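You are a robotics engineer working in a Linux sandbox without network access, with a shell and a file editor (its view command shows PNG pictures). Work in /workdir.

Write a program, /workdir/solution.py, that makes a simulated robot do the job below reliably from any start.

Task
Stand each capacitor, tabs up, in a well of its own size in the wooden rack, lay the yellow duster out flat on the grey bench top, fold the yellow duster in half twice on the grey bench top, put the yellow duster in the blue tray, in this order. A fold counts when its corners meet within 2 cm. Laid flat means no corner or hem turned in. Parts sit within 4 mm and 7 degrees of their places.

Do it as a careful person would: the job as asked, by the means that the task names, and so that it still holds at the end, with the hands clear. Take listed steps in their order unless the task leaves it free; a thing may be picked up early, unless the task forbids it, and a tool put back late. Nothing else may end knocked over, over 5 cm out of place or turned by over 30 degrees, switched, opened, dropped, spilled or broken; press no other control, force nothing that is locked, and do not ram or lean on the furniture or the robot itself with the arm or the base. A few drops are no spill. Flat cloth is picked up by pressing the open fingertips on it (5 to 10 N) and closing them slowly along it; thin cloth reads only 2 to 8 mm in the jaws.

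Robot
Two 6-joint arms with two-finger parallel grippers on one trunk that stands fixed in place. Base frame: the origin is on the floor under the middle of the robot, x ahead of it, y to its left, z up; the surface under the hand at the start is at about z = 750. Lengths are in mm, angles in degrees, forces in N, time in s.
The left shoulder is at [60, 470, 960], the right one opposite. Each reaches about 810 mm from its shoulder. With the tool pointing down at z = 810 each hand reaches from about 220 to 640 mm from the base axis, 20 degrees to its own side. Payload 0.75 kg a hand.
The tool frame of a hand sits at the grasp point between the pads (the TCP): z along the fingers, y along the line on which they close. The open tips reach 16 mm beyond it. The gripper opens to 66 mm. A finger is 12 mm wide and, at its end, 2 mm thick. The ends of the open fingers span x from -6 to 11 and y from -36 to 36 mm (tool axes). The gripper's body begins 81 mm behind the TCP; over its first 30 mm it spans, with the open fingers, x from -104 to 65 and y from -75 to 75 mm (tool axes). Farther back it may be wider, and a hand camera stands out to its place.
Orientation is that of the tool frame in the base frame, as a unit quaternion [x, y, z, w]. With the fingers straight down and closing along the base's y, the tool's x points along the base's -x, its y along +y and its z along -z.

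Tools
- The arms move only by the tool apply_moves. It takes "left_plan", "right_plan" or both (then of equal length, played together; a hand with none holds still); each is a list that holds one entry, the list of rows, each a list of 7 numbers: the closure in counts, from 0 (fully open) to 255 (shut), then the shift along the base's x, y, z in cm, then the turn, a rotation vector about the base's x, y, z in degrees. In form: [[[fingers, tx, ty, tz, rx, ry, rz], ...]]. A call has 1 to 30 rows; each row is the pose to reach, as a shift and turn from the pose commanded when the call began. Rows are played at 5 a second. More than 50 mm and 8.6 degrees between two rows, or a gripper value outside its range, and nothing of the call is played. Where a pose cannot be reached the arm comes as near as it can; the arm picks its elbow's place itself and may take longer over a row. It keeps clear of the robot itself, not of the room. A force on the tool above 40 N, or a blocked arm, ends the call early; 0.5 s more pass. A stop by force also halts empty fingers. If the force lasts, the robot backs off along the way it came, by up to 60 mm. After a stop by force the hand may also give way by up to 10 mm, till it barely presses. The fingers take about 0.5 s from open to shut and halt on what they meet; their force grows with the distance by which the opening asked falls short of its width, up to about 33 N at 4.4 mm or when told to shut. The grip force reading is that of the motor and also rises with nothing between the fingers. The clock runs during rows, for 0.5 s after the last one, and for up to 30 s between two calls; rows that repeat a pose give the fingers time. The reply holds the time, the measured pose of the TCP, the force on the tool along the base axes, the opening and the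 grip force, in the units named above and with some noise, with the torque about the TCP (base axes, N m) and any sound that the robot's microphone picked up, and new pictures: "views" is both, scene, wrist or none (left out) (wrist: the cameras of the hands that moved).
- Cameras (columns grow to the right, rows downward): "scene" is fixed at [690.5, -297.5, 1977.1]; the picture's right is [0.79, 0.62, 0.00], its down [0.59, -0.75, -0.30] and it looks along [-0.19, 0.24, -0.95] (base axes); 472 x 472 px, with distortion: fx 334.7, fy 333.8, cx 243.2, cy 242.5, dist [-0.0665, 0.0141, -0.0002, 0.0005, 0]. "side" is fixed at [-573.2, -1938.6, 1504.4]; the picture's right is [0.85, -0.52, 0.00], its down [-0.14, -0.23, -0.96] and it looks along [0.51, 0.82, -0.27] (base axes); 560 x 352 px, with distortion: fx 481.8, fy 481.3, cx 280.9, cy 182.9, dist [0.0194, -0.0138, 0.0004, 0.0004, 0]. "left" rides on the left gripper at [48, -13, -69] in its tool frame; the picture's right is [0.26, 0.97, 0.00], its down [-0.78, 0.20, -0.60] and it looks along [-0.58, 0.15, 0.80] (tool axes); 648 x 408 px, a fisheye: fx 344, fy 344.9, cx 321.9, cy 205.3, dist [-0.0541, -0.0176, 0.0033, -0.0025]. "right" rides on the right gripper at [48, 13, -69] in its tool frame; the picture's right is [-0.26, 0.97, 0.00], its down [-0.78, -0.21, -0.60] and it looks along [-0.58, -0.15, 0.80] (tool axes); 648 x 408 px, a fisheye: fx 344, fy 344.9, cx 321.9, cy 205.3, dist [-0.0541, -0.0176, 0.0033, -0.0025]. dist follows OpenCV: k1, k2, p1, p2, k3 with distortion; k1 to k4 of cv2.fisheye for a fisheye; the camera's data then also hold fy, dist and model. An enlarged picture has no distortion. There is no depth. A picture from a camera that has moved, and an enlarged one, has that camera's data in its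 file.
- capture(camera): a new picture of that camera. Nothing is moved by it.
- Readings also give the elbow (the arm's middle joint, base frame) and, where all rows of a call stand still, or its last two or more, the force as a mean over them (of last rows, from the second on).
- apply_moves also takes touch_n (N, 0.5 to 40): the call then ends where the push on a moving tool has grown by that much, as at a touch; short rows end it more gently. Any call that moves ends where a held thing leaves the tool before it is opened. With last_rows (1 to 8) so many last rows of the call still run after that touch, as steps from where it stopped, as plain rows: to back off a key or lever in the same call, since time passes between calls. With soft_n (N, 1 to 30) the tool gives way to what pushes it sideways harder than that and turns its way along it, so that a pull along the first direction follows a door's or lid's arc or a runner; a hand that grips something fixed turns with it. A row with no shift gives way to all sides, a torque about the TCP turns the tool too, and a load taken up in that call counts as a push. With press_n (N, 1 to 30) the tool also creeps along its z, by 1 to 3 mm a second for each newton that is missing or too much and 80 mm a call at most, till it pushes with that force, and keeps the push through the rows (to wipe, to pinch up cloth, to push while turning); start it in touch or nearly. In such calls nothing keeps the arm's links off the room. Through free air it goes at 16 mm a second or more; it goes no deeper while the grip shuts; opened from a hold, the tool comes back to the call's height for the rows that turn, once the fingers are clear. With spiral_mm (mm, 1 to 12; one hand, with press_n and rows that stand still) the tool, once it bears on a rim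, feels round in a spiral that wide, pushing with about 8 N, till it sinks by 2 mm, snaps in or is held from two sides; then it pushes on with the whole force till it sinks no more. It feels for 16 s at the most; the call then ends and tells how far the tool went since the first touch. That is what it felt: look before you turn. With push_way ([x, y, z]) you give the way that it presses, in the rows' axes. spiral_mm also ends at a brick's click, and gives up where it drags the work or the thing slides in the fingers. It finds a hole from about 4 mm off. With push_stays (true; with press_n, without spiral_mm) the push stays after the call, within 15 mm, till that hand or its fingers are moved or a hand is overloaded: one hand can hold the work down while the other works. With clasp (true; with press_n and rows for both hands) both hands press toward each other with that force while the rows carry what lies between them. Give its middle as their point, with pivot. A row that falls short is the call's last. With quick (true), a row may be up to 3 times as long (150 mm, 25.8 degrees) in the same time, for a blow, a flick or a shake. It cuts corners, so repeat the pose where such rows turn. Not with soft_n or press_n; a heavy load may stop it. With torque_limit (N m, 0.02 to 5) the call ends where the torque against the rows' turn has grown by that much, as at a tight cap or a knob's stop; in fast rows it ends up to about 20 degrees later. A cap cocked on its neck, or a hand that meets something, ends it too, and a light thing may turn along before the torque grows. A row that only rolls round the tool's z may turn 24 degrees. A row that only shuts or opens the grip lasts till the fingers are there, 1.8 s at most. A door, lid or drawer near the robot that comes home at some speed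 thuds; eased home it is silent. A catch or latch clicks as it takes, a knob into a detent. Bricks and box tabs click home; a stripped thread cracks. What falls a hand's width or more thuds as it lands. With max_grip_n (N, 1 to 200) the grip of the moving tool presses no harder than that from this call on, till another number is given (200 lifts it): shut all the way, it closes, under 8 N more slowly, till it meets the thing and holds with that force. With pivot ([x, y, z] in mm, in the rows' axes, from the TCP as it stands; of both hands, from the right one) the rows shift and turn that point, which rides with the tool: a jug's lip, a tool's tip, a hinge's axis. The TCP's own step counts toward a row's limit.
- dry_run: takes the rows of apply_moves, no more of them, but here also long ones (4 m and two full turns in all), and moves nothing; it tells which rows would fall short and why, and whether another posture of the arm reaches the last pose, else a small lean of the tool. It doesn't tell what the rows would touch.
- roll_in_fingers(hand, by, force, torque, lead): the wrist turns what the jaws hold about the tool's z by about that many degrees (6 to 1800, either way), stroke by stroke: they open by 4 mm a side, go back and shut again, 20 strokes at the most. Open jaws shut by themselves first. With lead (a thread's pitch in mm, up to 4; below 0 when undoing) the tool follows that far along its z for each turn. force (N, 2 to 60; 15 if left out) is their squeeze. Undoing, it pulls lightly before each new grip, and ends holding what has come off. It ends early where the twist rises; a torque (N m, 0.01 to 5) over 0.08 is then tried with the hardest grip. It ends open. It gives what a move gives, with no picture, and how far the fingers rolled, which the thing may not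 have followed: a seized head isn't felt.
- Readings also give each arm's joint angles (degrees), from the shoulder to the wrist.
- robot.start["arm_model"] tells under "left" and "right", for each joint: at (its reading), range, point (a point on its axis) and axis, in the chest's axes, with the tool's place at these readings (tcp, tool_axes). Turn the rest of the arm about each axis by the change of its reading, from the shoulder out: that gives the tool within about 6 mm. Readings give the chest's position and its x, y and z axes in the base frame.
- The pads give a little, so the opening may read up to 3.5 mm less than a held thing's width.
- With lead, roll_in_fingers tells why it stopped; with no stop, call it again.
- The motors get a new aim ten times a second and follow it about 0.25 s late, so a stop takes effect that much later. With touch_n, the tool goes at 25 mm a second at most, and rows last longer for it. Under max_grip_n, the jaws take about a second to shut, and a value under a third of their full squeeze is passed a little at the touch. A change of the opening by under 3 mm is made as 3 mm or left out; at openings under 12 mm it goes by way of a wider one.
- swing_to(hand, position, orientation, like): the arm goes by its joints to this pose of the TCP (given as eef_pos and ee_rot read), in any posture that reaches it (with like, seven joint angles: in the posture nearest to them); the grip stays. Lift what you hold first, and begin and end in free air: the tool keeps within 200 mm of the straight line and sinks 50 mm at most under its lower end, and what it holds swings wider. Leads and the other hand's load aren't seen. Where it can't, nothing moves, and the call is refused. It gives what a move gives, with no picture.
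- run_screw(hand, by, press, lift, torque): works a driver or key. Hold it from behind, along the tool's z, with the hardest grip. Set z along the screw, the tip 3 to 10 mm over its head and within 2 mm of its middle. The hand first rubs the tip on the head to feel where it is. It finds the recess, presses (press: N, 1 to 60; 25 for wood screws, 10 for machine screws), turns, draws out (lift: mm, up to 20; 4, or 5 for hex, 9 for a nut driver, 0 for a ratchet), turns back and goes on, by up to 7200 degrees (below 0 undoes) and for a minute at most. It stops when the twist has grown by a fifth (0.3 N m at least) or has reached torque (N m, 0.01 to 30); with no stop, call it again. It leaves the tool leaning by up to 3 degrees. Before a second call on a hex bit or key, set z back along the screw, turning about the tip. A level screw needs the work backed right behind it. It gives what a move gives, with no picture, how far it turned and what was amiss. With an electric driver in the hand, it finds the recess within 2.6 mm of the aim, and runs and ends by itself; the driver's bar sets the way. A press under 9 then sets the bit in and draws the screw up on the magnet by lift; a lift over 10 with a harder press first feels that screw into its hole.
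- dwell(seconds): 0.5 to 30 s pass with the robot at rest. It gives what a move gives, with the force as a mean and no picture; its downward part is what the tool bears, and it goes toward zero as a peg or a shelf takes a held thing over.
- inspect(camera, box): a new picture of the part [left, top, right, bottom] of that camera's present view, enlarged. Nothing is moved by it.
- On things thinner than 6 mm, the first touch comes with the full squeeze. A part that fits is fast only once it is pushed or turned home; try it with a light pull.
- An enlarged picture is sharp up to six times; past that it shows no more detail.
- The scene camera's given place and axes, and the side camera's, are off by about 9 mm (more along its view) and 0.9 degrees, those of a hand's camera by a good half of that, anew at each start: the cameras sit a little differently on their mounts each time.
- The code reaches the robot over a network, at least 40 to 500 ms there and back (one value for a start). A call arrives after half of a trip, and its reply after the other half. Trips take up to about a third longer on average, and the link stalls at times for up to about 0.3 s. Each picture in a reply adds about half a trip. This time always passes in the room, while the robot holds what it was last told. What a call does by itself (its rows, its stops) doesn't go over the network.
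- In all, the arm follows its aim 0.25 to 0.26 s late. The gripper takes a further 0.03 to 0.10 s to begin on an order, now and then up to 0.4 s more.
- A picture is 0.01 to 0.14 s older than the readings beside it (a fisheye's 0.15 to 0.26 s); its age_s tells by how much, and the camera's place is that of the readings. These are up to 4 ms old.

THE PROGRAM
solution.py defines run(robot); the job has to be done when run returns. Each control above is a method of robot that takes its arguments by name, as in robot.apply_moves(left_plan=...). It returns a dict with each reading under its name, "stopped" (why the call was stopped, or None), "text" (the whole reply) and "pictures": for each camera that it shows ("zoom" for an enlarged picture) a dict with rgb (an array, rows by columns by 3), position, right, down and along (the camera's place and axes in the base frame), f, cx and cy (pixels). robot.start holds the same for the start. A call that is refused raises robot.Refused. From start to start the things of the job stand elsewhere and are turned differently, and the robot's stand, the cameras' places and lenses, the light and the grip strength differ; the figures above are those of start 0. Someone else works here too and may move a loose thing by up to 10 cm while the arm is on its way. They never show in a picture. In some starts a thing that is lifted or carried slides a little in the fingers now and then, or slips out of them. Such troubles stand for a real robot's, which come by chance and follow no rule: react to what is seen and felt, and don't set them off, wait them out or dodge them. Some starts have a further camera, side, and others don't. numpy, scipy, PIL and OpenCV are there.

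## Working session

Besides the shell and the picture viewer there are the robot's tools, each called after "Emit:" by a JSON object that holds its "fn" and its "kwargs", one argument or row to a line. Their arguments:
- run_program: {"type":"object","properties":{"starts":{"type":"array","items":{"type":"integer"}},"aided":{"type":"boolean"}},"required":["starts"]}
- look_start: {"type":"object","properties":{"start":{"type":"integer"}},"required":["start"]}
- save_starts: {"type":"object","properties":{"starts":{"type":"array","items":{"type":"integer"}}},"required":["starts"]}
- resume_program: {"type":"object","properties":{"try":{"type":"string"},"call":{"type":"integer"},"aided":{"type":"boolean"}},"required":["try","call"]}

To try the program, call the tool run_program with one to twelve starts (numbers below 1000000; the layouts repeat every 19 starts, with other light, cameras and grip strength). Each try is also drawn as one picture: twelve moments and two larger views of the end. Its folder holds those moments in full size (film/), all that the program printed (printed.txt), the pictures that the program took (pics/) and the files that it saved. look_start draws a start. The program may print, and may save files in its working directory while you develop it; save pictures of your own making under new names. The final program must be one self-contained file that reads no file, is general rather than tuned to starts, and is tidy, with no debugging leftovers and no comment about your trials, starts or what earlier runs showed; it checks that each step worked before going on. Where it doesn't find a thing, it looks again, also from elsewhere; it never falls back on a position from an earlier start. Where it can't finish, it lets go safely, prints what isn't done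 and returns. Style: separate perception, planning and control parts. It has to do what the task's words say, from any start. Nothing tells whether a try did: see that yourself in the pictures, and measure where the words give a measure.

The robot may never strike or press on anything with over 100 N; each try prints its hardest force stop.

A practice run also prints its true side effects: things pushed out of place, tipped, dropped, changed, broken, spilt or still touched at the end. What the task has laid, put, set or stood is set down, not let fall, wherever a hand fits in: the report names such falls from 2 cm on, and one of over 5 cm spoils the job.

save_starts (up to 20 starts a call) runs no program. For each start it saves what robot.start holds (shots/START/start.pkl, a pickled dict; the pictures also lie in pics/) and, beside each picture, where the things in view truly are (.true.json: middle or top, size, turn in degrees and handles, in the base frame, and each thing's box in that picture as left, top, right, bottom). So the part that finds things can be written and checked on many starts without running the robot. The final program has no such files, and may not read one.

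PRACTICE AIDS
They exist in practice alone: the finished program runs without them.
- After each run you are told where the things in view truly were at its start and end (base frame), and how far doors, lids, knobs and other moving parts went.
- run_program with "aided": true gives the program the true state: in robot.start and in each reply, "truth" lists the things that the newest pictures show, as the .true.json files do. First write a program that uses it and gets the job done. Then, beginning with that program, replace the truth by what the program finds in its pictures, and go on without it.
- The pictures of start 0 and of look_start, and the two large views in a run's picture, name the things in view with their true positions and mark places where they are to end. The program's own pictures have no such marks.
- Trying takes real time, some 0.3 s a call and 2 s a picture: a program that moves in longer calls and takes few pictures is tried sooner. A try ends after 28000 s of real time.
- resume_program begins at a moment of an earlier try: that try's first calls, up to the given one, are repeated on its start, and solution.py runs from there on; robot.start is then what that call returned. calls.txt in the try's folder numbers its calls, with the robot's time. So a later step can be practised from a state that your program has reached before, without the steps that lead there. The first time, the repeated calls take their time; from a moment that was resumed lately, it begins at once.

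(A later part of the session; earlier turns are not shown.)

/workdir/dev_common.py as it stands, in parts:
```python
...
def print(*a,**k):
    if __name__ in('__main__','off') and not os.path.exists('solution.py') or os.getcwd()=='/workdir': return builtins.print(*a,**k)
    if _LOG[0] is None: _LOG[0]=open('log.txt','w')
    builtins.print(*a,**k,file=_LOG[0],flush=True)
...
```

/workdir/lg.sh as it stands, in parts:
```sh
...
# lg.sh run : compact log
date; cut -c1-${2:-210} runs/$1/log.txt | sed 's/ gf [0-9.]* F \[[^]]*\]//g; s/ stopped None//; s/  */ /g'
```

View /workdir/v/a.png

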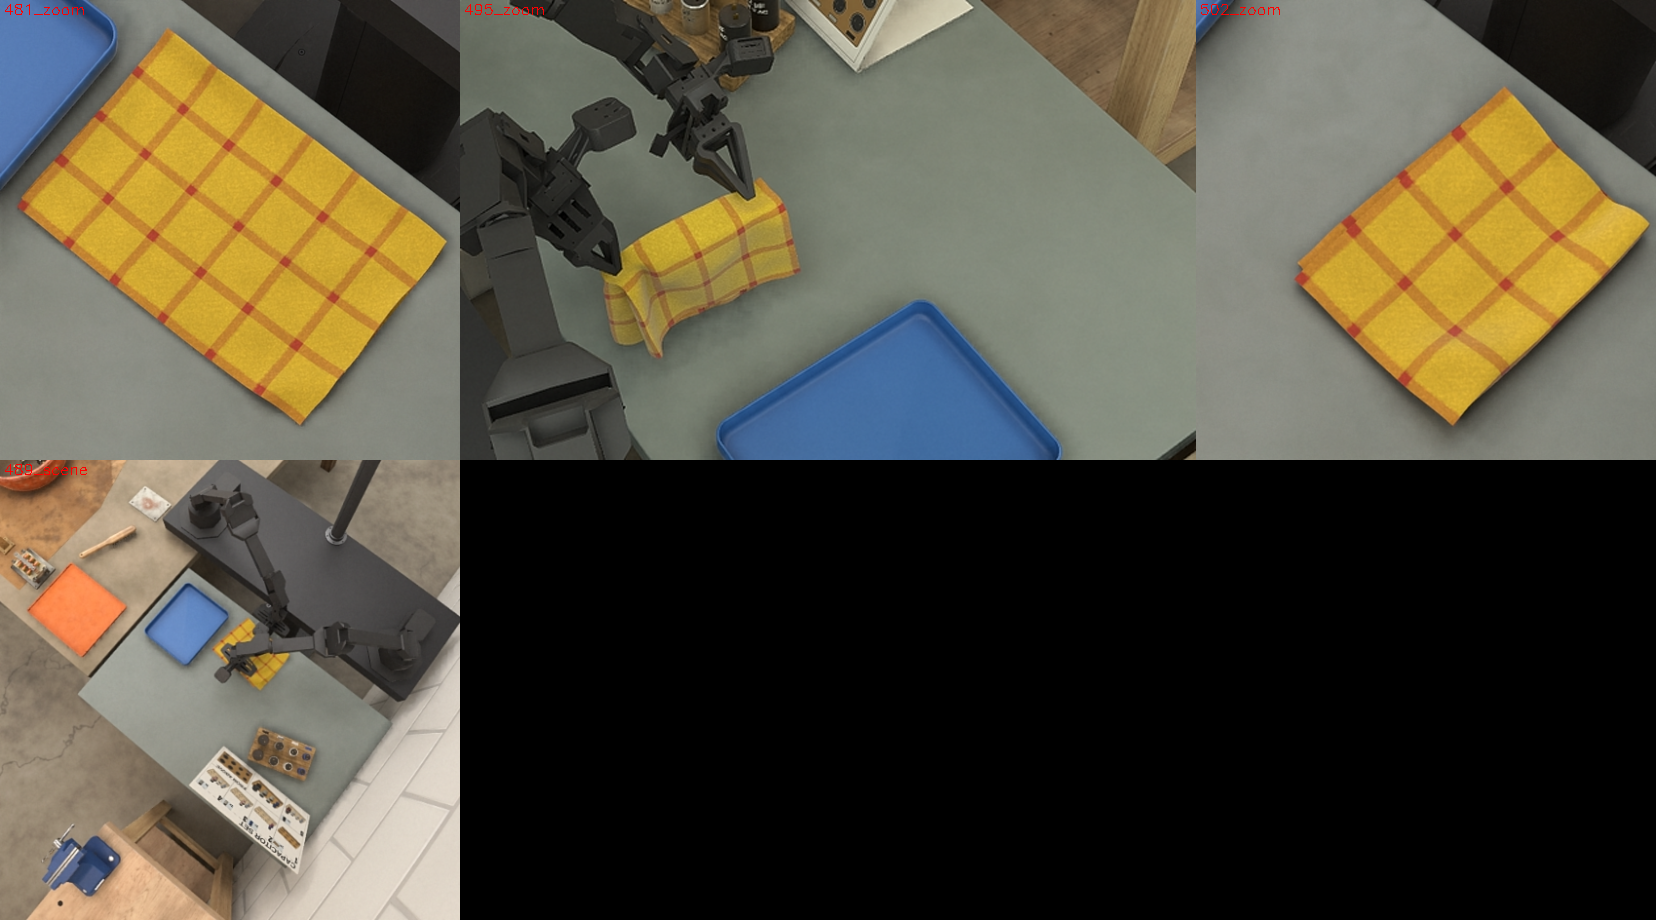

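```bash
cd /workdir && python3 - <<'E'
import cv2,numpy as np
a=cv2.imread('runs/061_start13/film/01_727s.png'); print(a.shape)
b=cv2.imread('runs/061_start13/pics/489_scene.png'); c=cv2.imread('runs/060_start13/pics/489_scene.png')
cr=lambda i:cv2.resize(i[150:245,205:300],(475,475),interpolation=cv2.INTER_CUBIC)
cv2.imwrite('v/a.png',np.hstack([cv2.resize(a,(int(a.shape[1]*475/a.shape[0]),475)),cr(b),cr(c)]))
E
```

```text
(400, 640, 3)
```

View /workdir/v/a.png

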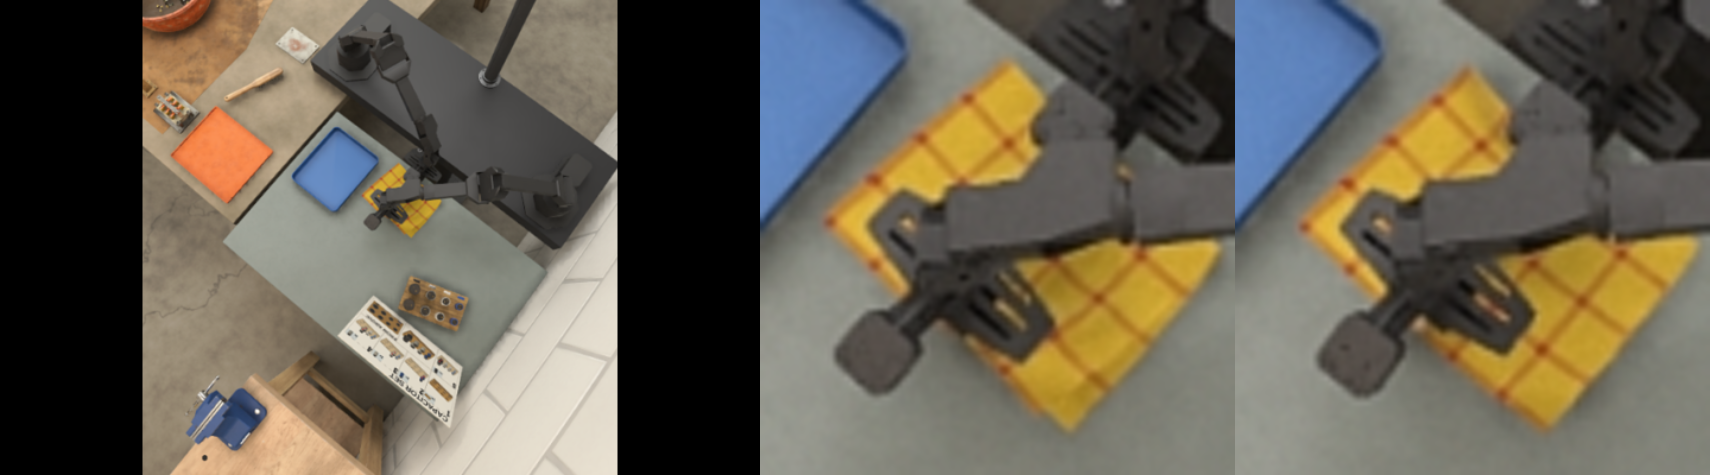

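```bash
cd /workdir && for r in 053 055 056 060 061; do echo $r; grep -A7 -E "^ *pressed" runs/${r}_start13/log.txt | tail -8 | grep -E "pressed|closed|eased|lifted|LR" | cut -c1-200 | sed 's/ F \[[^]]*\]//g; s/ stopped None//; s/  */ /g; s/ t [0-9.]*//' ; done
```

```text
053
 pressed l op 59.9 gf 0.3 tip [ 457.5 25.3 753.6] r op 60.2 gf 0.1 tip [ 298.5 25.4 753. ]
 closed l op 6.5 gf 7.0 tip [ 457. 24.2 753.6] r op 3.5 gf 33.0 tip [ 299. 24.7 752.7]
 eased 2 l op 6.2 gf 5.4 tip [ 457.4 24.2 753.7] r op 3.5 gf 33.1 tip [ 301.3 24.3 753. ]
 eased -1 l op 3.0 gf 32.8 tip [ 462.7 20. 763.9] r op 3.5 gf 33.2 tip [ 305.9 25.2 756. ]
 lifted l op 3.0 gf 33.0 tip [ 459.1 21.9 765.1] r op 3.5 gf 32.9 tip [ 302.1 24.4 763.3]
LR call 427 corners [[484, -101, 751], [484, 146, 753], [482, 146, 751], [477, -105, 751]] open 0.45 top 782.0 L [ 459. 22. 765.] 3.0 R [ 302. 24. 763.] 3.5
055
 pressed l op 59.9 gf 0.0 tip [ 458.9 25.3 753.7] r op 59.9 gf 0.0 tip [ 299.4 24.5 753. ]
 closed l op 5.9 gf 6.4 tip [ 455.9 23.2 753.4] r op 3.8 gf 33.4 tip [ 298.7 22.9 752.6]
 eased 2 l op 5.7 gf 5.5 tip [ 456.2 23.2 753.5] r op 3.5 gf 33.2 tip [ 300.2 23.8 753. ]
 eased -1 l op 3.8 gf 32.6 tip [ 462.1 17.6 764.5] r op 3.5 gf 33.1 tip [ 303.9 24.9 754.9]
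 lifted l op 3.8 gf 32.9 tip [ 458.7 22. 768.1] r op 3.5 gf 33.3 tip [ 301.4 25. 765.4]
LR [[480, -102, 751], [482, 144, 753], [481, 144, 751], [474, -104, 751]] spread 248 3.8 3.5 None
056
 pressed l op 60.5 gf 0.1 tip [ 457.8 26.5 753.8] r op 59.7 gf 0.0 tip [ 298.5 26. 752.9]
 closed l op 8.1 gf 9.4 tip [ 456.3 25.4 753.6] r op 4.1 gf 32.7 tip [ 297.5 24.4 752.8]
 eased 2 l op 7.0 gf 6.7 tip [ 456.6 25.4 753.9] r op 3.8 gf 33.3 tip [ 298.2 25.2 753. ]
 eased -1 l op 2.4 gf 32.9 tip [ 460.3 23.3 759.4] r op 3.8 gf 32.5 tip [ 302.5 27.4 758. ]
 lifted l op 2.4 gf 32.8 tip [ 457.5 26.3 764.1] r op 3.8 gf 32.9 tip [ 300.7 27.6 768. ]
LR [[477, -101, 751], [473, 149, 754], [471, 152, 751], [469, -103, 751]] spread 255 2.4 3.8 None
060
 pressed l op 59.7 gf 0.1 tip [ 457. 24.9 753.5] r op 59.9 gf 0.1 tip [ 297.3 25.8 752.9]
 closed l op 6.2 gf 8.5 tip [ 454.8 23.9 753.5] r op 8.1 gf 31.9 tip [ 297.4 23.5 752.8]
 eased 2 l op 5.4 gf 6.4 tip [ 455.1 23.8 753.6] r op 6.8 gf 28.1 tip [ 299.1 24.6 753.8]
 eased -1 l op 2.7 gf 33.3 tip [ 458.9 20.3 760.5] r op 4.1 gf 19.9 tip [ 303. 25.7 756.5]
 lifted l op 2.7 gf 32.9 tip [ 457.7 21. 770.4] r op 3.8 gf 33.3 tip [ 301.7 24.4 763.7]
LR [[472, -107, 751], [481, 147, 753], [479, 147, 751], [467, -109, 751]] spread 256 2.7 3.8 None
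061
 pressed l op 59.9 gf 0.9 tip [ 459.2 26.1 753.7] r op 59.9 gf 0.0 tip [ 297.5 25.8 752.9]
 closed l op 8.4 gf 9.2 tip [ 457.6 23.5 753.5] r op 8.4 gf 31.3 tip [ 298.1 23.4 753. ]
 eased 2 l op 7.3 gf 5.7 tip [ 458. 22.8 753.7] r op 7.0 gf 26.8 tip [ 301.1 24.4 754.4]
 eased -1 l op 2.4 gf 32.6 tip [ 461.7 19.6 761.2] r op 3.8 gf 33.1 tip [ 304.9 26.3 758.6]
 lifted l op 2.4 gf 33.1 tip [ 459.7 20.7 766.4] r op 3.8 gf 32.4 tip [ 301.8 23.4 763. ]
LR [[469, -109, 751], [486, 119, 752], [480, 146, 752], [463, -111, 751]] spread 258 2.4 3.8 None
```

```bash
cd /workdir && ls && wc -l src/*.py && cat src/a_head.py src/b_geometry.py
```

```text
an1.py
an10.py
an11.py
an12.py
an13.py
an14.py
an15.py
an16.py
an17.py
an18.py
an19.py
an2.py
an20.py
an21.py
an22.py
an23.py
an24.py
an25.py
an26.py
an27.py
an28.py
an29.py
an3.py
an30.py
an31.py
an32.py
an33.py
an34.py
an35.py
an4.py
an5.py
an6.py
an7.py
an8.py
an9.py
build.py
cal.pkl
cal_0.pkl
cal_12.pkl
dev_c1.py
dev_caps.py
dev_common.py
dev_ctl.py
dev_d1.py
dev_k0.py
dev_k1.py
dev_k10.py
dev_k11.py
dev_k12.py
dev_k13.py
dev_k14.py
dev_k15.py
dev_k16.py
dev_k17.py
dev_k18.py
dev_k19.py
dev_k2.py
dev_k20.py
dev_k21.py
dev_k22.py
dev_k23.py
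dev_k3.py
dev_k4.py
dev_k5.py
dev_k6.py
dev_k7.py
dev_k8.py
dev_k9.py
dev_p1.py
dev_survey.py
geo.py
lg.sh
lib.py
mont.py
off.py
pics
runs
sheet.py
shots
solution.py
src
start0
v
   56 src/a_head.py
  284 src/b_geometry.py
  303 src/c_perception.py
  171 src/d_capacitors.py
  112 src/e_duster.py
   92 src/f_calibration.py
  255 src/g_planning.py
  266 src/h_control.py
  104 src/j_survey.py
  185 src/k_racking.py
 1828 total
"""Rack the capacitors, lay the duster out flat, fold it twice and put it in the tray.

Parts of this file: geometry, perception, calibration, planning, control, and the job itself.
Lengths are in mm. Angles are in radians unless a name or a comment says degrees. Poses are 4 x 4 matrices.
"""
import copy
import itertools
from dataclasses import dataclass, field

import cv2
import numpy as np
from scipy.ndimage import map_coordinates
from scipy.optimize import least_squares
from scipy.spatial.transform import Rotation

BENCH_Z = 750.0
BENCH_SIZE = np.array([680.0, 1040.0])
WALL_GAP = 15.0                              # between the bench's left edge and the wall
RACK_SIZE = np.array([230.0, 130.0, 28.0])
RACK_TOP_Z = BENCH_Z + RACK_SIZE[2]
LABEL_SIZE, LABEL_Y = (26.0, 9.0), -55.6     # the coloured mark before each pair of wells
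WELL_DEPTH = 20.0
WELL_PLAY = 0.3                              # a well's radius less that of its capacitor
TRAY_SIZE = np.array([280.0, 230.0, 30.0])
TRAY_FLOOR_Z = BENCH_Z + 4.0
CARD_SIZE = np.array([193.0, 420.0, 265.0])  # the instruction card, which stands like a tent
CARD_RIDGE = 135.0                           # behind its front foot
DUSTER_SIZE = np.array([380.0, 280.0])
CHECK, STRIPE = 47.0, 8.0                    # the duster's pattern: each check has a stripe along two of its sides
CLOTH_Z = BENCH_Z + 1.5
TAB_HEIGHT = 9.0
TIP_REACH = 16.0                             # of the fingertips beyond the TCP
FULL_OPENING = 66.0
PAD = np.array([2.0, 0.0, 8.0])              # where the fingers bear on a rigid thing, in the tool frame
TIP = np.array([2.0, 0.0, TIP_REACH])        # between the fingers' ends, in the tool frame
UP = np.array([0.0, 0.0, 1.0])


@dataclass(frozen=True)
class Kind:
    """A size of capacitor, and the place of its two wells along the rack."""
    name: str
    radius: float
    height: float
    lid: float                               # radius of the dark disc that bears the tabs
    well_x: float


KINDS = (Kind('blue', 12.5, 55.0, 10.2, -87.5), Kind('white', 15.0, 62.0, 12.7, -33.5),
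         Kind('silver', 17.5, 70.0, 15.2, 24.5), Kind('black', 20.0, 76.7, 20.0, 86.5))
WELLS = tuple((kind, np.array([kind.well_x, y, 0.0])) for kind in KINDS for y in (35.5, -22.5))


class Trouble(Exception):
    """A step could not be done."""


# ======================================================================================================
# Geometry
# ======================================================================================================

def unit(vector):
    vector = np.asarray(vector, float)
    return vector / (np.linalg.norm(vector, axis=-1, keepdims=True) + 1e-12)


def turn(rotation_vector):
    return cv2.Rodrigues(np.asarray(rotation_vector, float))[0]


def turn_vector(matrix):
    return Rotation.from_matrix(matrix).as_rotvec()


def nearest_turn(matrix):
    u, _, vt = np.linalg.svd(np.asarray(matrix, float))
    return u @ vt


def make_pose(position=(0, 0, 0), axes=np.eye(3)):
    pose = np.eye(4)
    pose[:3, :3], pose[:3, 3] = axes, position
    return pose


def small_pose(change):
    """The pose of a shift (mm) and a rotation vector (degrees)."""
    return make_pose(change[:3], turn(np.radians(change[3:6])))


def pose_change(pose):
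    return np.r_[pose[:3, 3], np.degrees(turn_vector(pose[:3, :3]))]


def level_pose(x, y, z, yaw):
    return make_pose((x, y, z), turn((0, 0, yaw)))


def yaw_of(pose):
    return np.arctan2(pose[1, 0], pose[0, 0])


def inverse(pose):
    return make_pose(-pose[:3, :3].T @ pose[:3, 3], pose[:3, :3].T)


def carry(pose, points):
    return np.asarray(points, float) @ pose[:3, :3].T + pose[:3, 3]


def shifted(pose, shift):
    return make_pose(pose[:3, 3] + shift, pose[:3, :3])


def lifted(pose, height):
    return shifted(pose, height * UP)


def blend(first, second, share):
    swing = turn_vector(second[:3, :3] @ first[:3, :3].T)
    return make_pose(first[:3, 3] + share * (second[:3, 3] - first[:3, 3]), turn(share * swing) @ first[:3, :3])


def tool_axes(yaw=0.0, lean=0.0, roll=0.0):
    """Fingers down with the camera facing `yaw`, the tips swung forward by `lean` and to the left by `roll` (degrees)."""
    yaw, lean, roll = np.radians([yaw, lean, roll])
    return turn((0, 0, yaw)) @ turn((0, -lean, 0)) @ turn((roll, 0, 0)) @ np.diag([-1.0, 1.0, -1.0])


def heading(angle):
    return np.stack([np.cos(angle), np.sin(angle), np.zeros_like(angle)], -1)


def bearing(vector):
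    return np.arctan2(vector[1], vector[0])


def wrapped(angle, period=2 * np.pi):
    return (angle + period / 2) % period - period / 2


def at_height(points, z):
    points = np.asarray(points, float)
    return np.concatenate([points[..., :2], np.broadcast_to(z, points.shape[:-1])[..., None]], -1)


def flat_distance(first, second):
    return np.linalg.norm(np.asarray(first)[..., :2] - np.asarray(second)[..., :2], axis=-1)


def box_corners(size):
    """The four corners of a rectangle about the origin, anticlockwise."""
    return np.array([[1, 1, 0], [-1, 1, 0], [-1, -1, 0], [1, -1, 0]]) * np.r_[size[:2], 0] / 2


def outside(gaps):
    """Signed distance from a solid, given the distances past each of its perpendicular faces."""
    return np.linalg.norm(np.maximum(gaps, 0), axis=-1) + np.minimum(gaps.max(-1), 0)


class View:
    """A picture and the camera that took it; `pose` has the picture's right, down and along as its axes."""

    def __init__(self, picture):
        self.rgb = np.asarray(picture['rgb'], np.float32)
        axes = nearest_turn(np.array([picture['right'], picture['down'], picture['along']]).T)
        self.pose = make_pose(picture['position'], axes)
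        self.focal = np.array([picture['f'], picture.get('fy', picture['f'])])
        self.centre = np.array([picture['cx'], picture['cy']])
        self.model = picture.get('model')
        self.dist = np.asarray(picture.get('dist', ()), float)
        self.size = np.array(self.rgb.shape[1::-1])

    @property
    def position(self):
        return self.pose[:3, 3]

    def placed(self, pose):
        view = copy.copy(self)
        view.pose = pose
        return view

    def _distort(self, local):
        k = self.dist
        if self.model == 'fisheye':
            radius = np.hypot(local[..., 0], local[..., 1]) + 1e-9
            angle = np.arctan2(radius, local[..., 2])
            a2 = np.minimum(angle, 1.25) ** 2
            return local[..., :2] * (angle * (1 + a2 * (k[0] + a2 * (k[1] + a2 * (k[2] + a2 * k[3])))) / radius)[..., None]
        flat = local[..., :2] / np.maximum(local[..., 2:], 1e-3)
        if self.model is None:
            return flat
        x, y = flat[..., 0], flat[..., 1]
        r2 = np.minimum(x * x + y * y, 2.0)
        gain = 1 + r2 * (k[0] + r2 * (k[1] + r2 * k[4]))
        return np.stack([x * gain + 2 * k[2] * x * y + k[3] * (r2 + 2 * x * x),
                         y * gain + k[2] * (r2 + 2 * y * y) + 2 * k[3] * x * y], -1)

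    def project(self, points):
        local = (np.asarray(points, float) - self.position) @ self.pose[:3, :3]
        return self._distort(local) * self.focal + self.centre

    def rays(self, pixels):
        wanted = (np.asarray(pixels, float) - self.centre) / self.focal
        guess = wanted.copy()
        for _ in range(12):
            if self.model == 'fisheye':
                angle = np.linalg.norm(guess, axis=-1, keepdims=True) + 1e-9
                local = np.concatenate([guess / angle * np.sin(angle), np.cos(angle)], -1)
            else:
                local = at_height(guess, 1.0)
            guess = guess + wanted - self._distort(local)
        return unit(local) @ self.pose[:3, :3].T

    def on_level(self, pixels, z):
        rays = self.rays(pixels)
        return self.position + rays * ((z - self.position[2]) / np.minimum(rays[..., 2], -1e-3))[..., None]

    def shows(self, points, margin=2):
        pixels = self.project(points)
        return np.all((pixels >= margin) & (pixels <= self.size - 1 - margin), -1)

    def sample(self, points, image=None):
        """The image's values at a two-dimensional array of points; zero outside of the picture."""
        pixels = np.clip(self.project(points), -9, 9999).astype(np.float32)
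        image = self.rgb if image is None else np.asarray(image, np.float32)
        return cv2.remap(image, pixels[..., 0], pixels[..., 1], cv2.INTER_LINEAR)

    def covered_by(self, points):
        """Mask of the picture's part within the outline of these points."""
        mask = np.zeros(self.rgb.shape[:2], np.uint8)
        pixels = np.clip(self.project(points), -5000, 5000).reshape(-1, 2)
        cv2.fillConvexPoly(mask, cv2.convexHull(np.round(pixels).astype(np.int32)), 1)
        return mask > 0

    def box_round(self, points, least=40):
        """A square part of the picture that holds these points, as far as it can."""
        pixels = np.clip(self.project(points).reshape(-1, 2), 0, self.size)
        half = np.clip(np.ptp(pixels, axis=0).max() / 2, least, self.size.min() / 2 - 1)
        middle = np.clip((pixels.min(0) + pixels.max(0)) / 2, half, self.size - half)
        return [int(value) for value in np.r_[middle - half, middle + half]]


class Grid:
    """A level raster of points; columns run along its own x and rows along its own y."""

    def __init__(self, pose, size, step):
        self.pose, self.step = pose, step
        self.half = np.round(np.asarray(size[:2], float) / 2 / step)
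        x, y = np.meshgrid(*(np.arange(-half, half + 1) * step for half in self.half))
        self.local = np.stack([x, y, np.zeros_like(x)], -1)
        self.points = carry(pose, self.local)

    def point(self, cells):
        return carry(self.pose, at_height((np.asarray(cells, float) - self.half) * self.step, 0.0))

    def cell(self, points):
        return carry(inverse(self.pose), points)[..., :2] / self.step + self.half


class Chain:
    """The six moving joints of an arm, as the robot describes them."""
    JOINTS = [0, 1, 3, 4, 5, 6]

    def __init__(self, model, chest):
        self.zero = np.radians(np.array(model['at'])[self.JOINTS])
        self.limits = np.radians(np.array(model['range'])[self.JOINTS])
        self.points = np.array(model['point'])[self.JOINTS] + chest
        self.axes = unit(np.array(model['axis'])[self.JOINTS])
        self.tool = make_pose(np.array(model['tcp']) + chest, nearest_turn(np.array(model['tool_axes']).T))
        self.shoulder = self.points[1]

    def forward(self, joints):
        """The tool's pose, the Jacobian and a point on each joint's axis."""
        pose, axes, points = np.eye(4), np.empty((6, 3)), np.empty((6, 3))
        for i in range(6):
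            axes[i], points[i] = pose[:3, :3] @ self.axes[i], carry(pose, self.points[i])
            swing = turn(self.axes[i] * (joints[i] - self.zero[i]))
            pose = pose @ make_pose(self.points[i] - swing @ self.points[i], swing)
        pose = pose @ self.tool
        return pose, np.vstack([np.cross(axes, pose[:3, 3] - points).T, axes.T]), points

    def pose(self, joints):
        return self.forward(joints)[0]

    def weight_torques(self, joints):
        """Roughly what each joint bears of the arm's own weight (N m)."""
        _, jacobian, points = self.forward(joints)
        links = ((1, 1.3, (points[1] + points[2]) / 2), (2, 1.2, (points[2] + points[4]) / 2),
                 (3, 0.6, points[4]), (4, 1.0, points[5]))
        torques = np.zeros(6)
        for last, mass, middle in links:
            moments = np.cross((middle - points[:last + 1]) / 1000, -9.81 * mass * UP)
            torques[:last + 1] += np.sum(moments * jacobian[3:, :last + 1].T, 1)
        return torques

    def backward(self, pose, seed):
        """The joints near `seed` that give this pose, or None."""
        joints = np.array(seed, float)
        for _ in range(40):
            reached, jacobian, _ = self.forward(joints)
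            miss = np.r_[pose[:3, 3] - reached[:3, 3], 200 * turn_vector(pose[:3, :3] @ reached[:3, :3].T)]
            if np.abs(miss).max() < 0.02:
                return joints
            jacobian[3:] *= 200
            step = np.linalg.solve(jacobian.T @ jacobian + 4 * np.eye(6), jacobian.T @ miss)
            joints += step * min(1.0, 0.4 / np.abs(step).max())
        return None

    def direct(self, pose):
        """The joints for this pose with the elbow up and the wrist bent down, or None; limits aren't checked."""
        wrist = carry(pose @ inverse(self.tool), self.points[4])
        upper, fore = self.points[2] - self.shoulder, self.points[4] - self.points[2]
        lengths = np.linalg.norm(upper), np.linalg.norm(fore), np.linalg.norm(wrist - self.shoulder)
        if not 60 < lengths[2] < lengths[0] + lengths[1] - 1:
            return None

        def slopes(a, b, reach):
            rise = np.arcsin(reach[2] / np.linalg.norm(reach))
            c = np.linalg.norm(reach)
            return rise + np.arccos((a * a + c * c - b * b) / (2 * a * c)), np.arccos((a * a + b * b - c * c) / (2 * a * b))

        was, now = self.points[4] - self.shoulder, wrist - self.shoulder
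        (raised_was, bend_was), (raised, bend) = slopes(*lengths[:2], was), slopes(*lengths[:2], now)
        joints = self.zero.copy()
        joints[:3] += [wrapped(bearing(now) - bearing(was)) * self.axes[0, 2], raised_was - raised, bend_was - bend]
        joints[3:] = 0.0
        straight, jacobian, _ = self.forward(joints)
        roll, pitch, spin = jacobian[3:, 3:].T
        frame = np.array([roll, pitch, np.cross(roll, pitch)]).T
        wanted = nearest_turn(frame.T @ pose[:3, :3] @ straight[:3, :3].T @ frame)
        bent = np.arccos(np.clip(wanted[0, 0], -1, 1))
        joints[3:] = (np.arctan2(wanted[1, 0], -wanted[2, 0]), bent,
                      np.arctan2(wanted[0, 1], wanted[0, 2]) * np.sign(roll @ spin))
        return self.backward(pose, joints)

    def margin(self, joints):
        """How far the nearest joint is from its limit."""
        return min(np.min(joints - self.limits[:, 0]), np.min(self.limits[:, 1] - joints))
```

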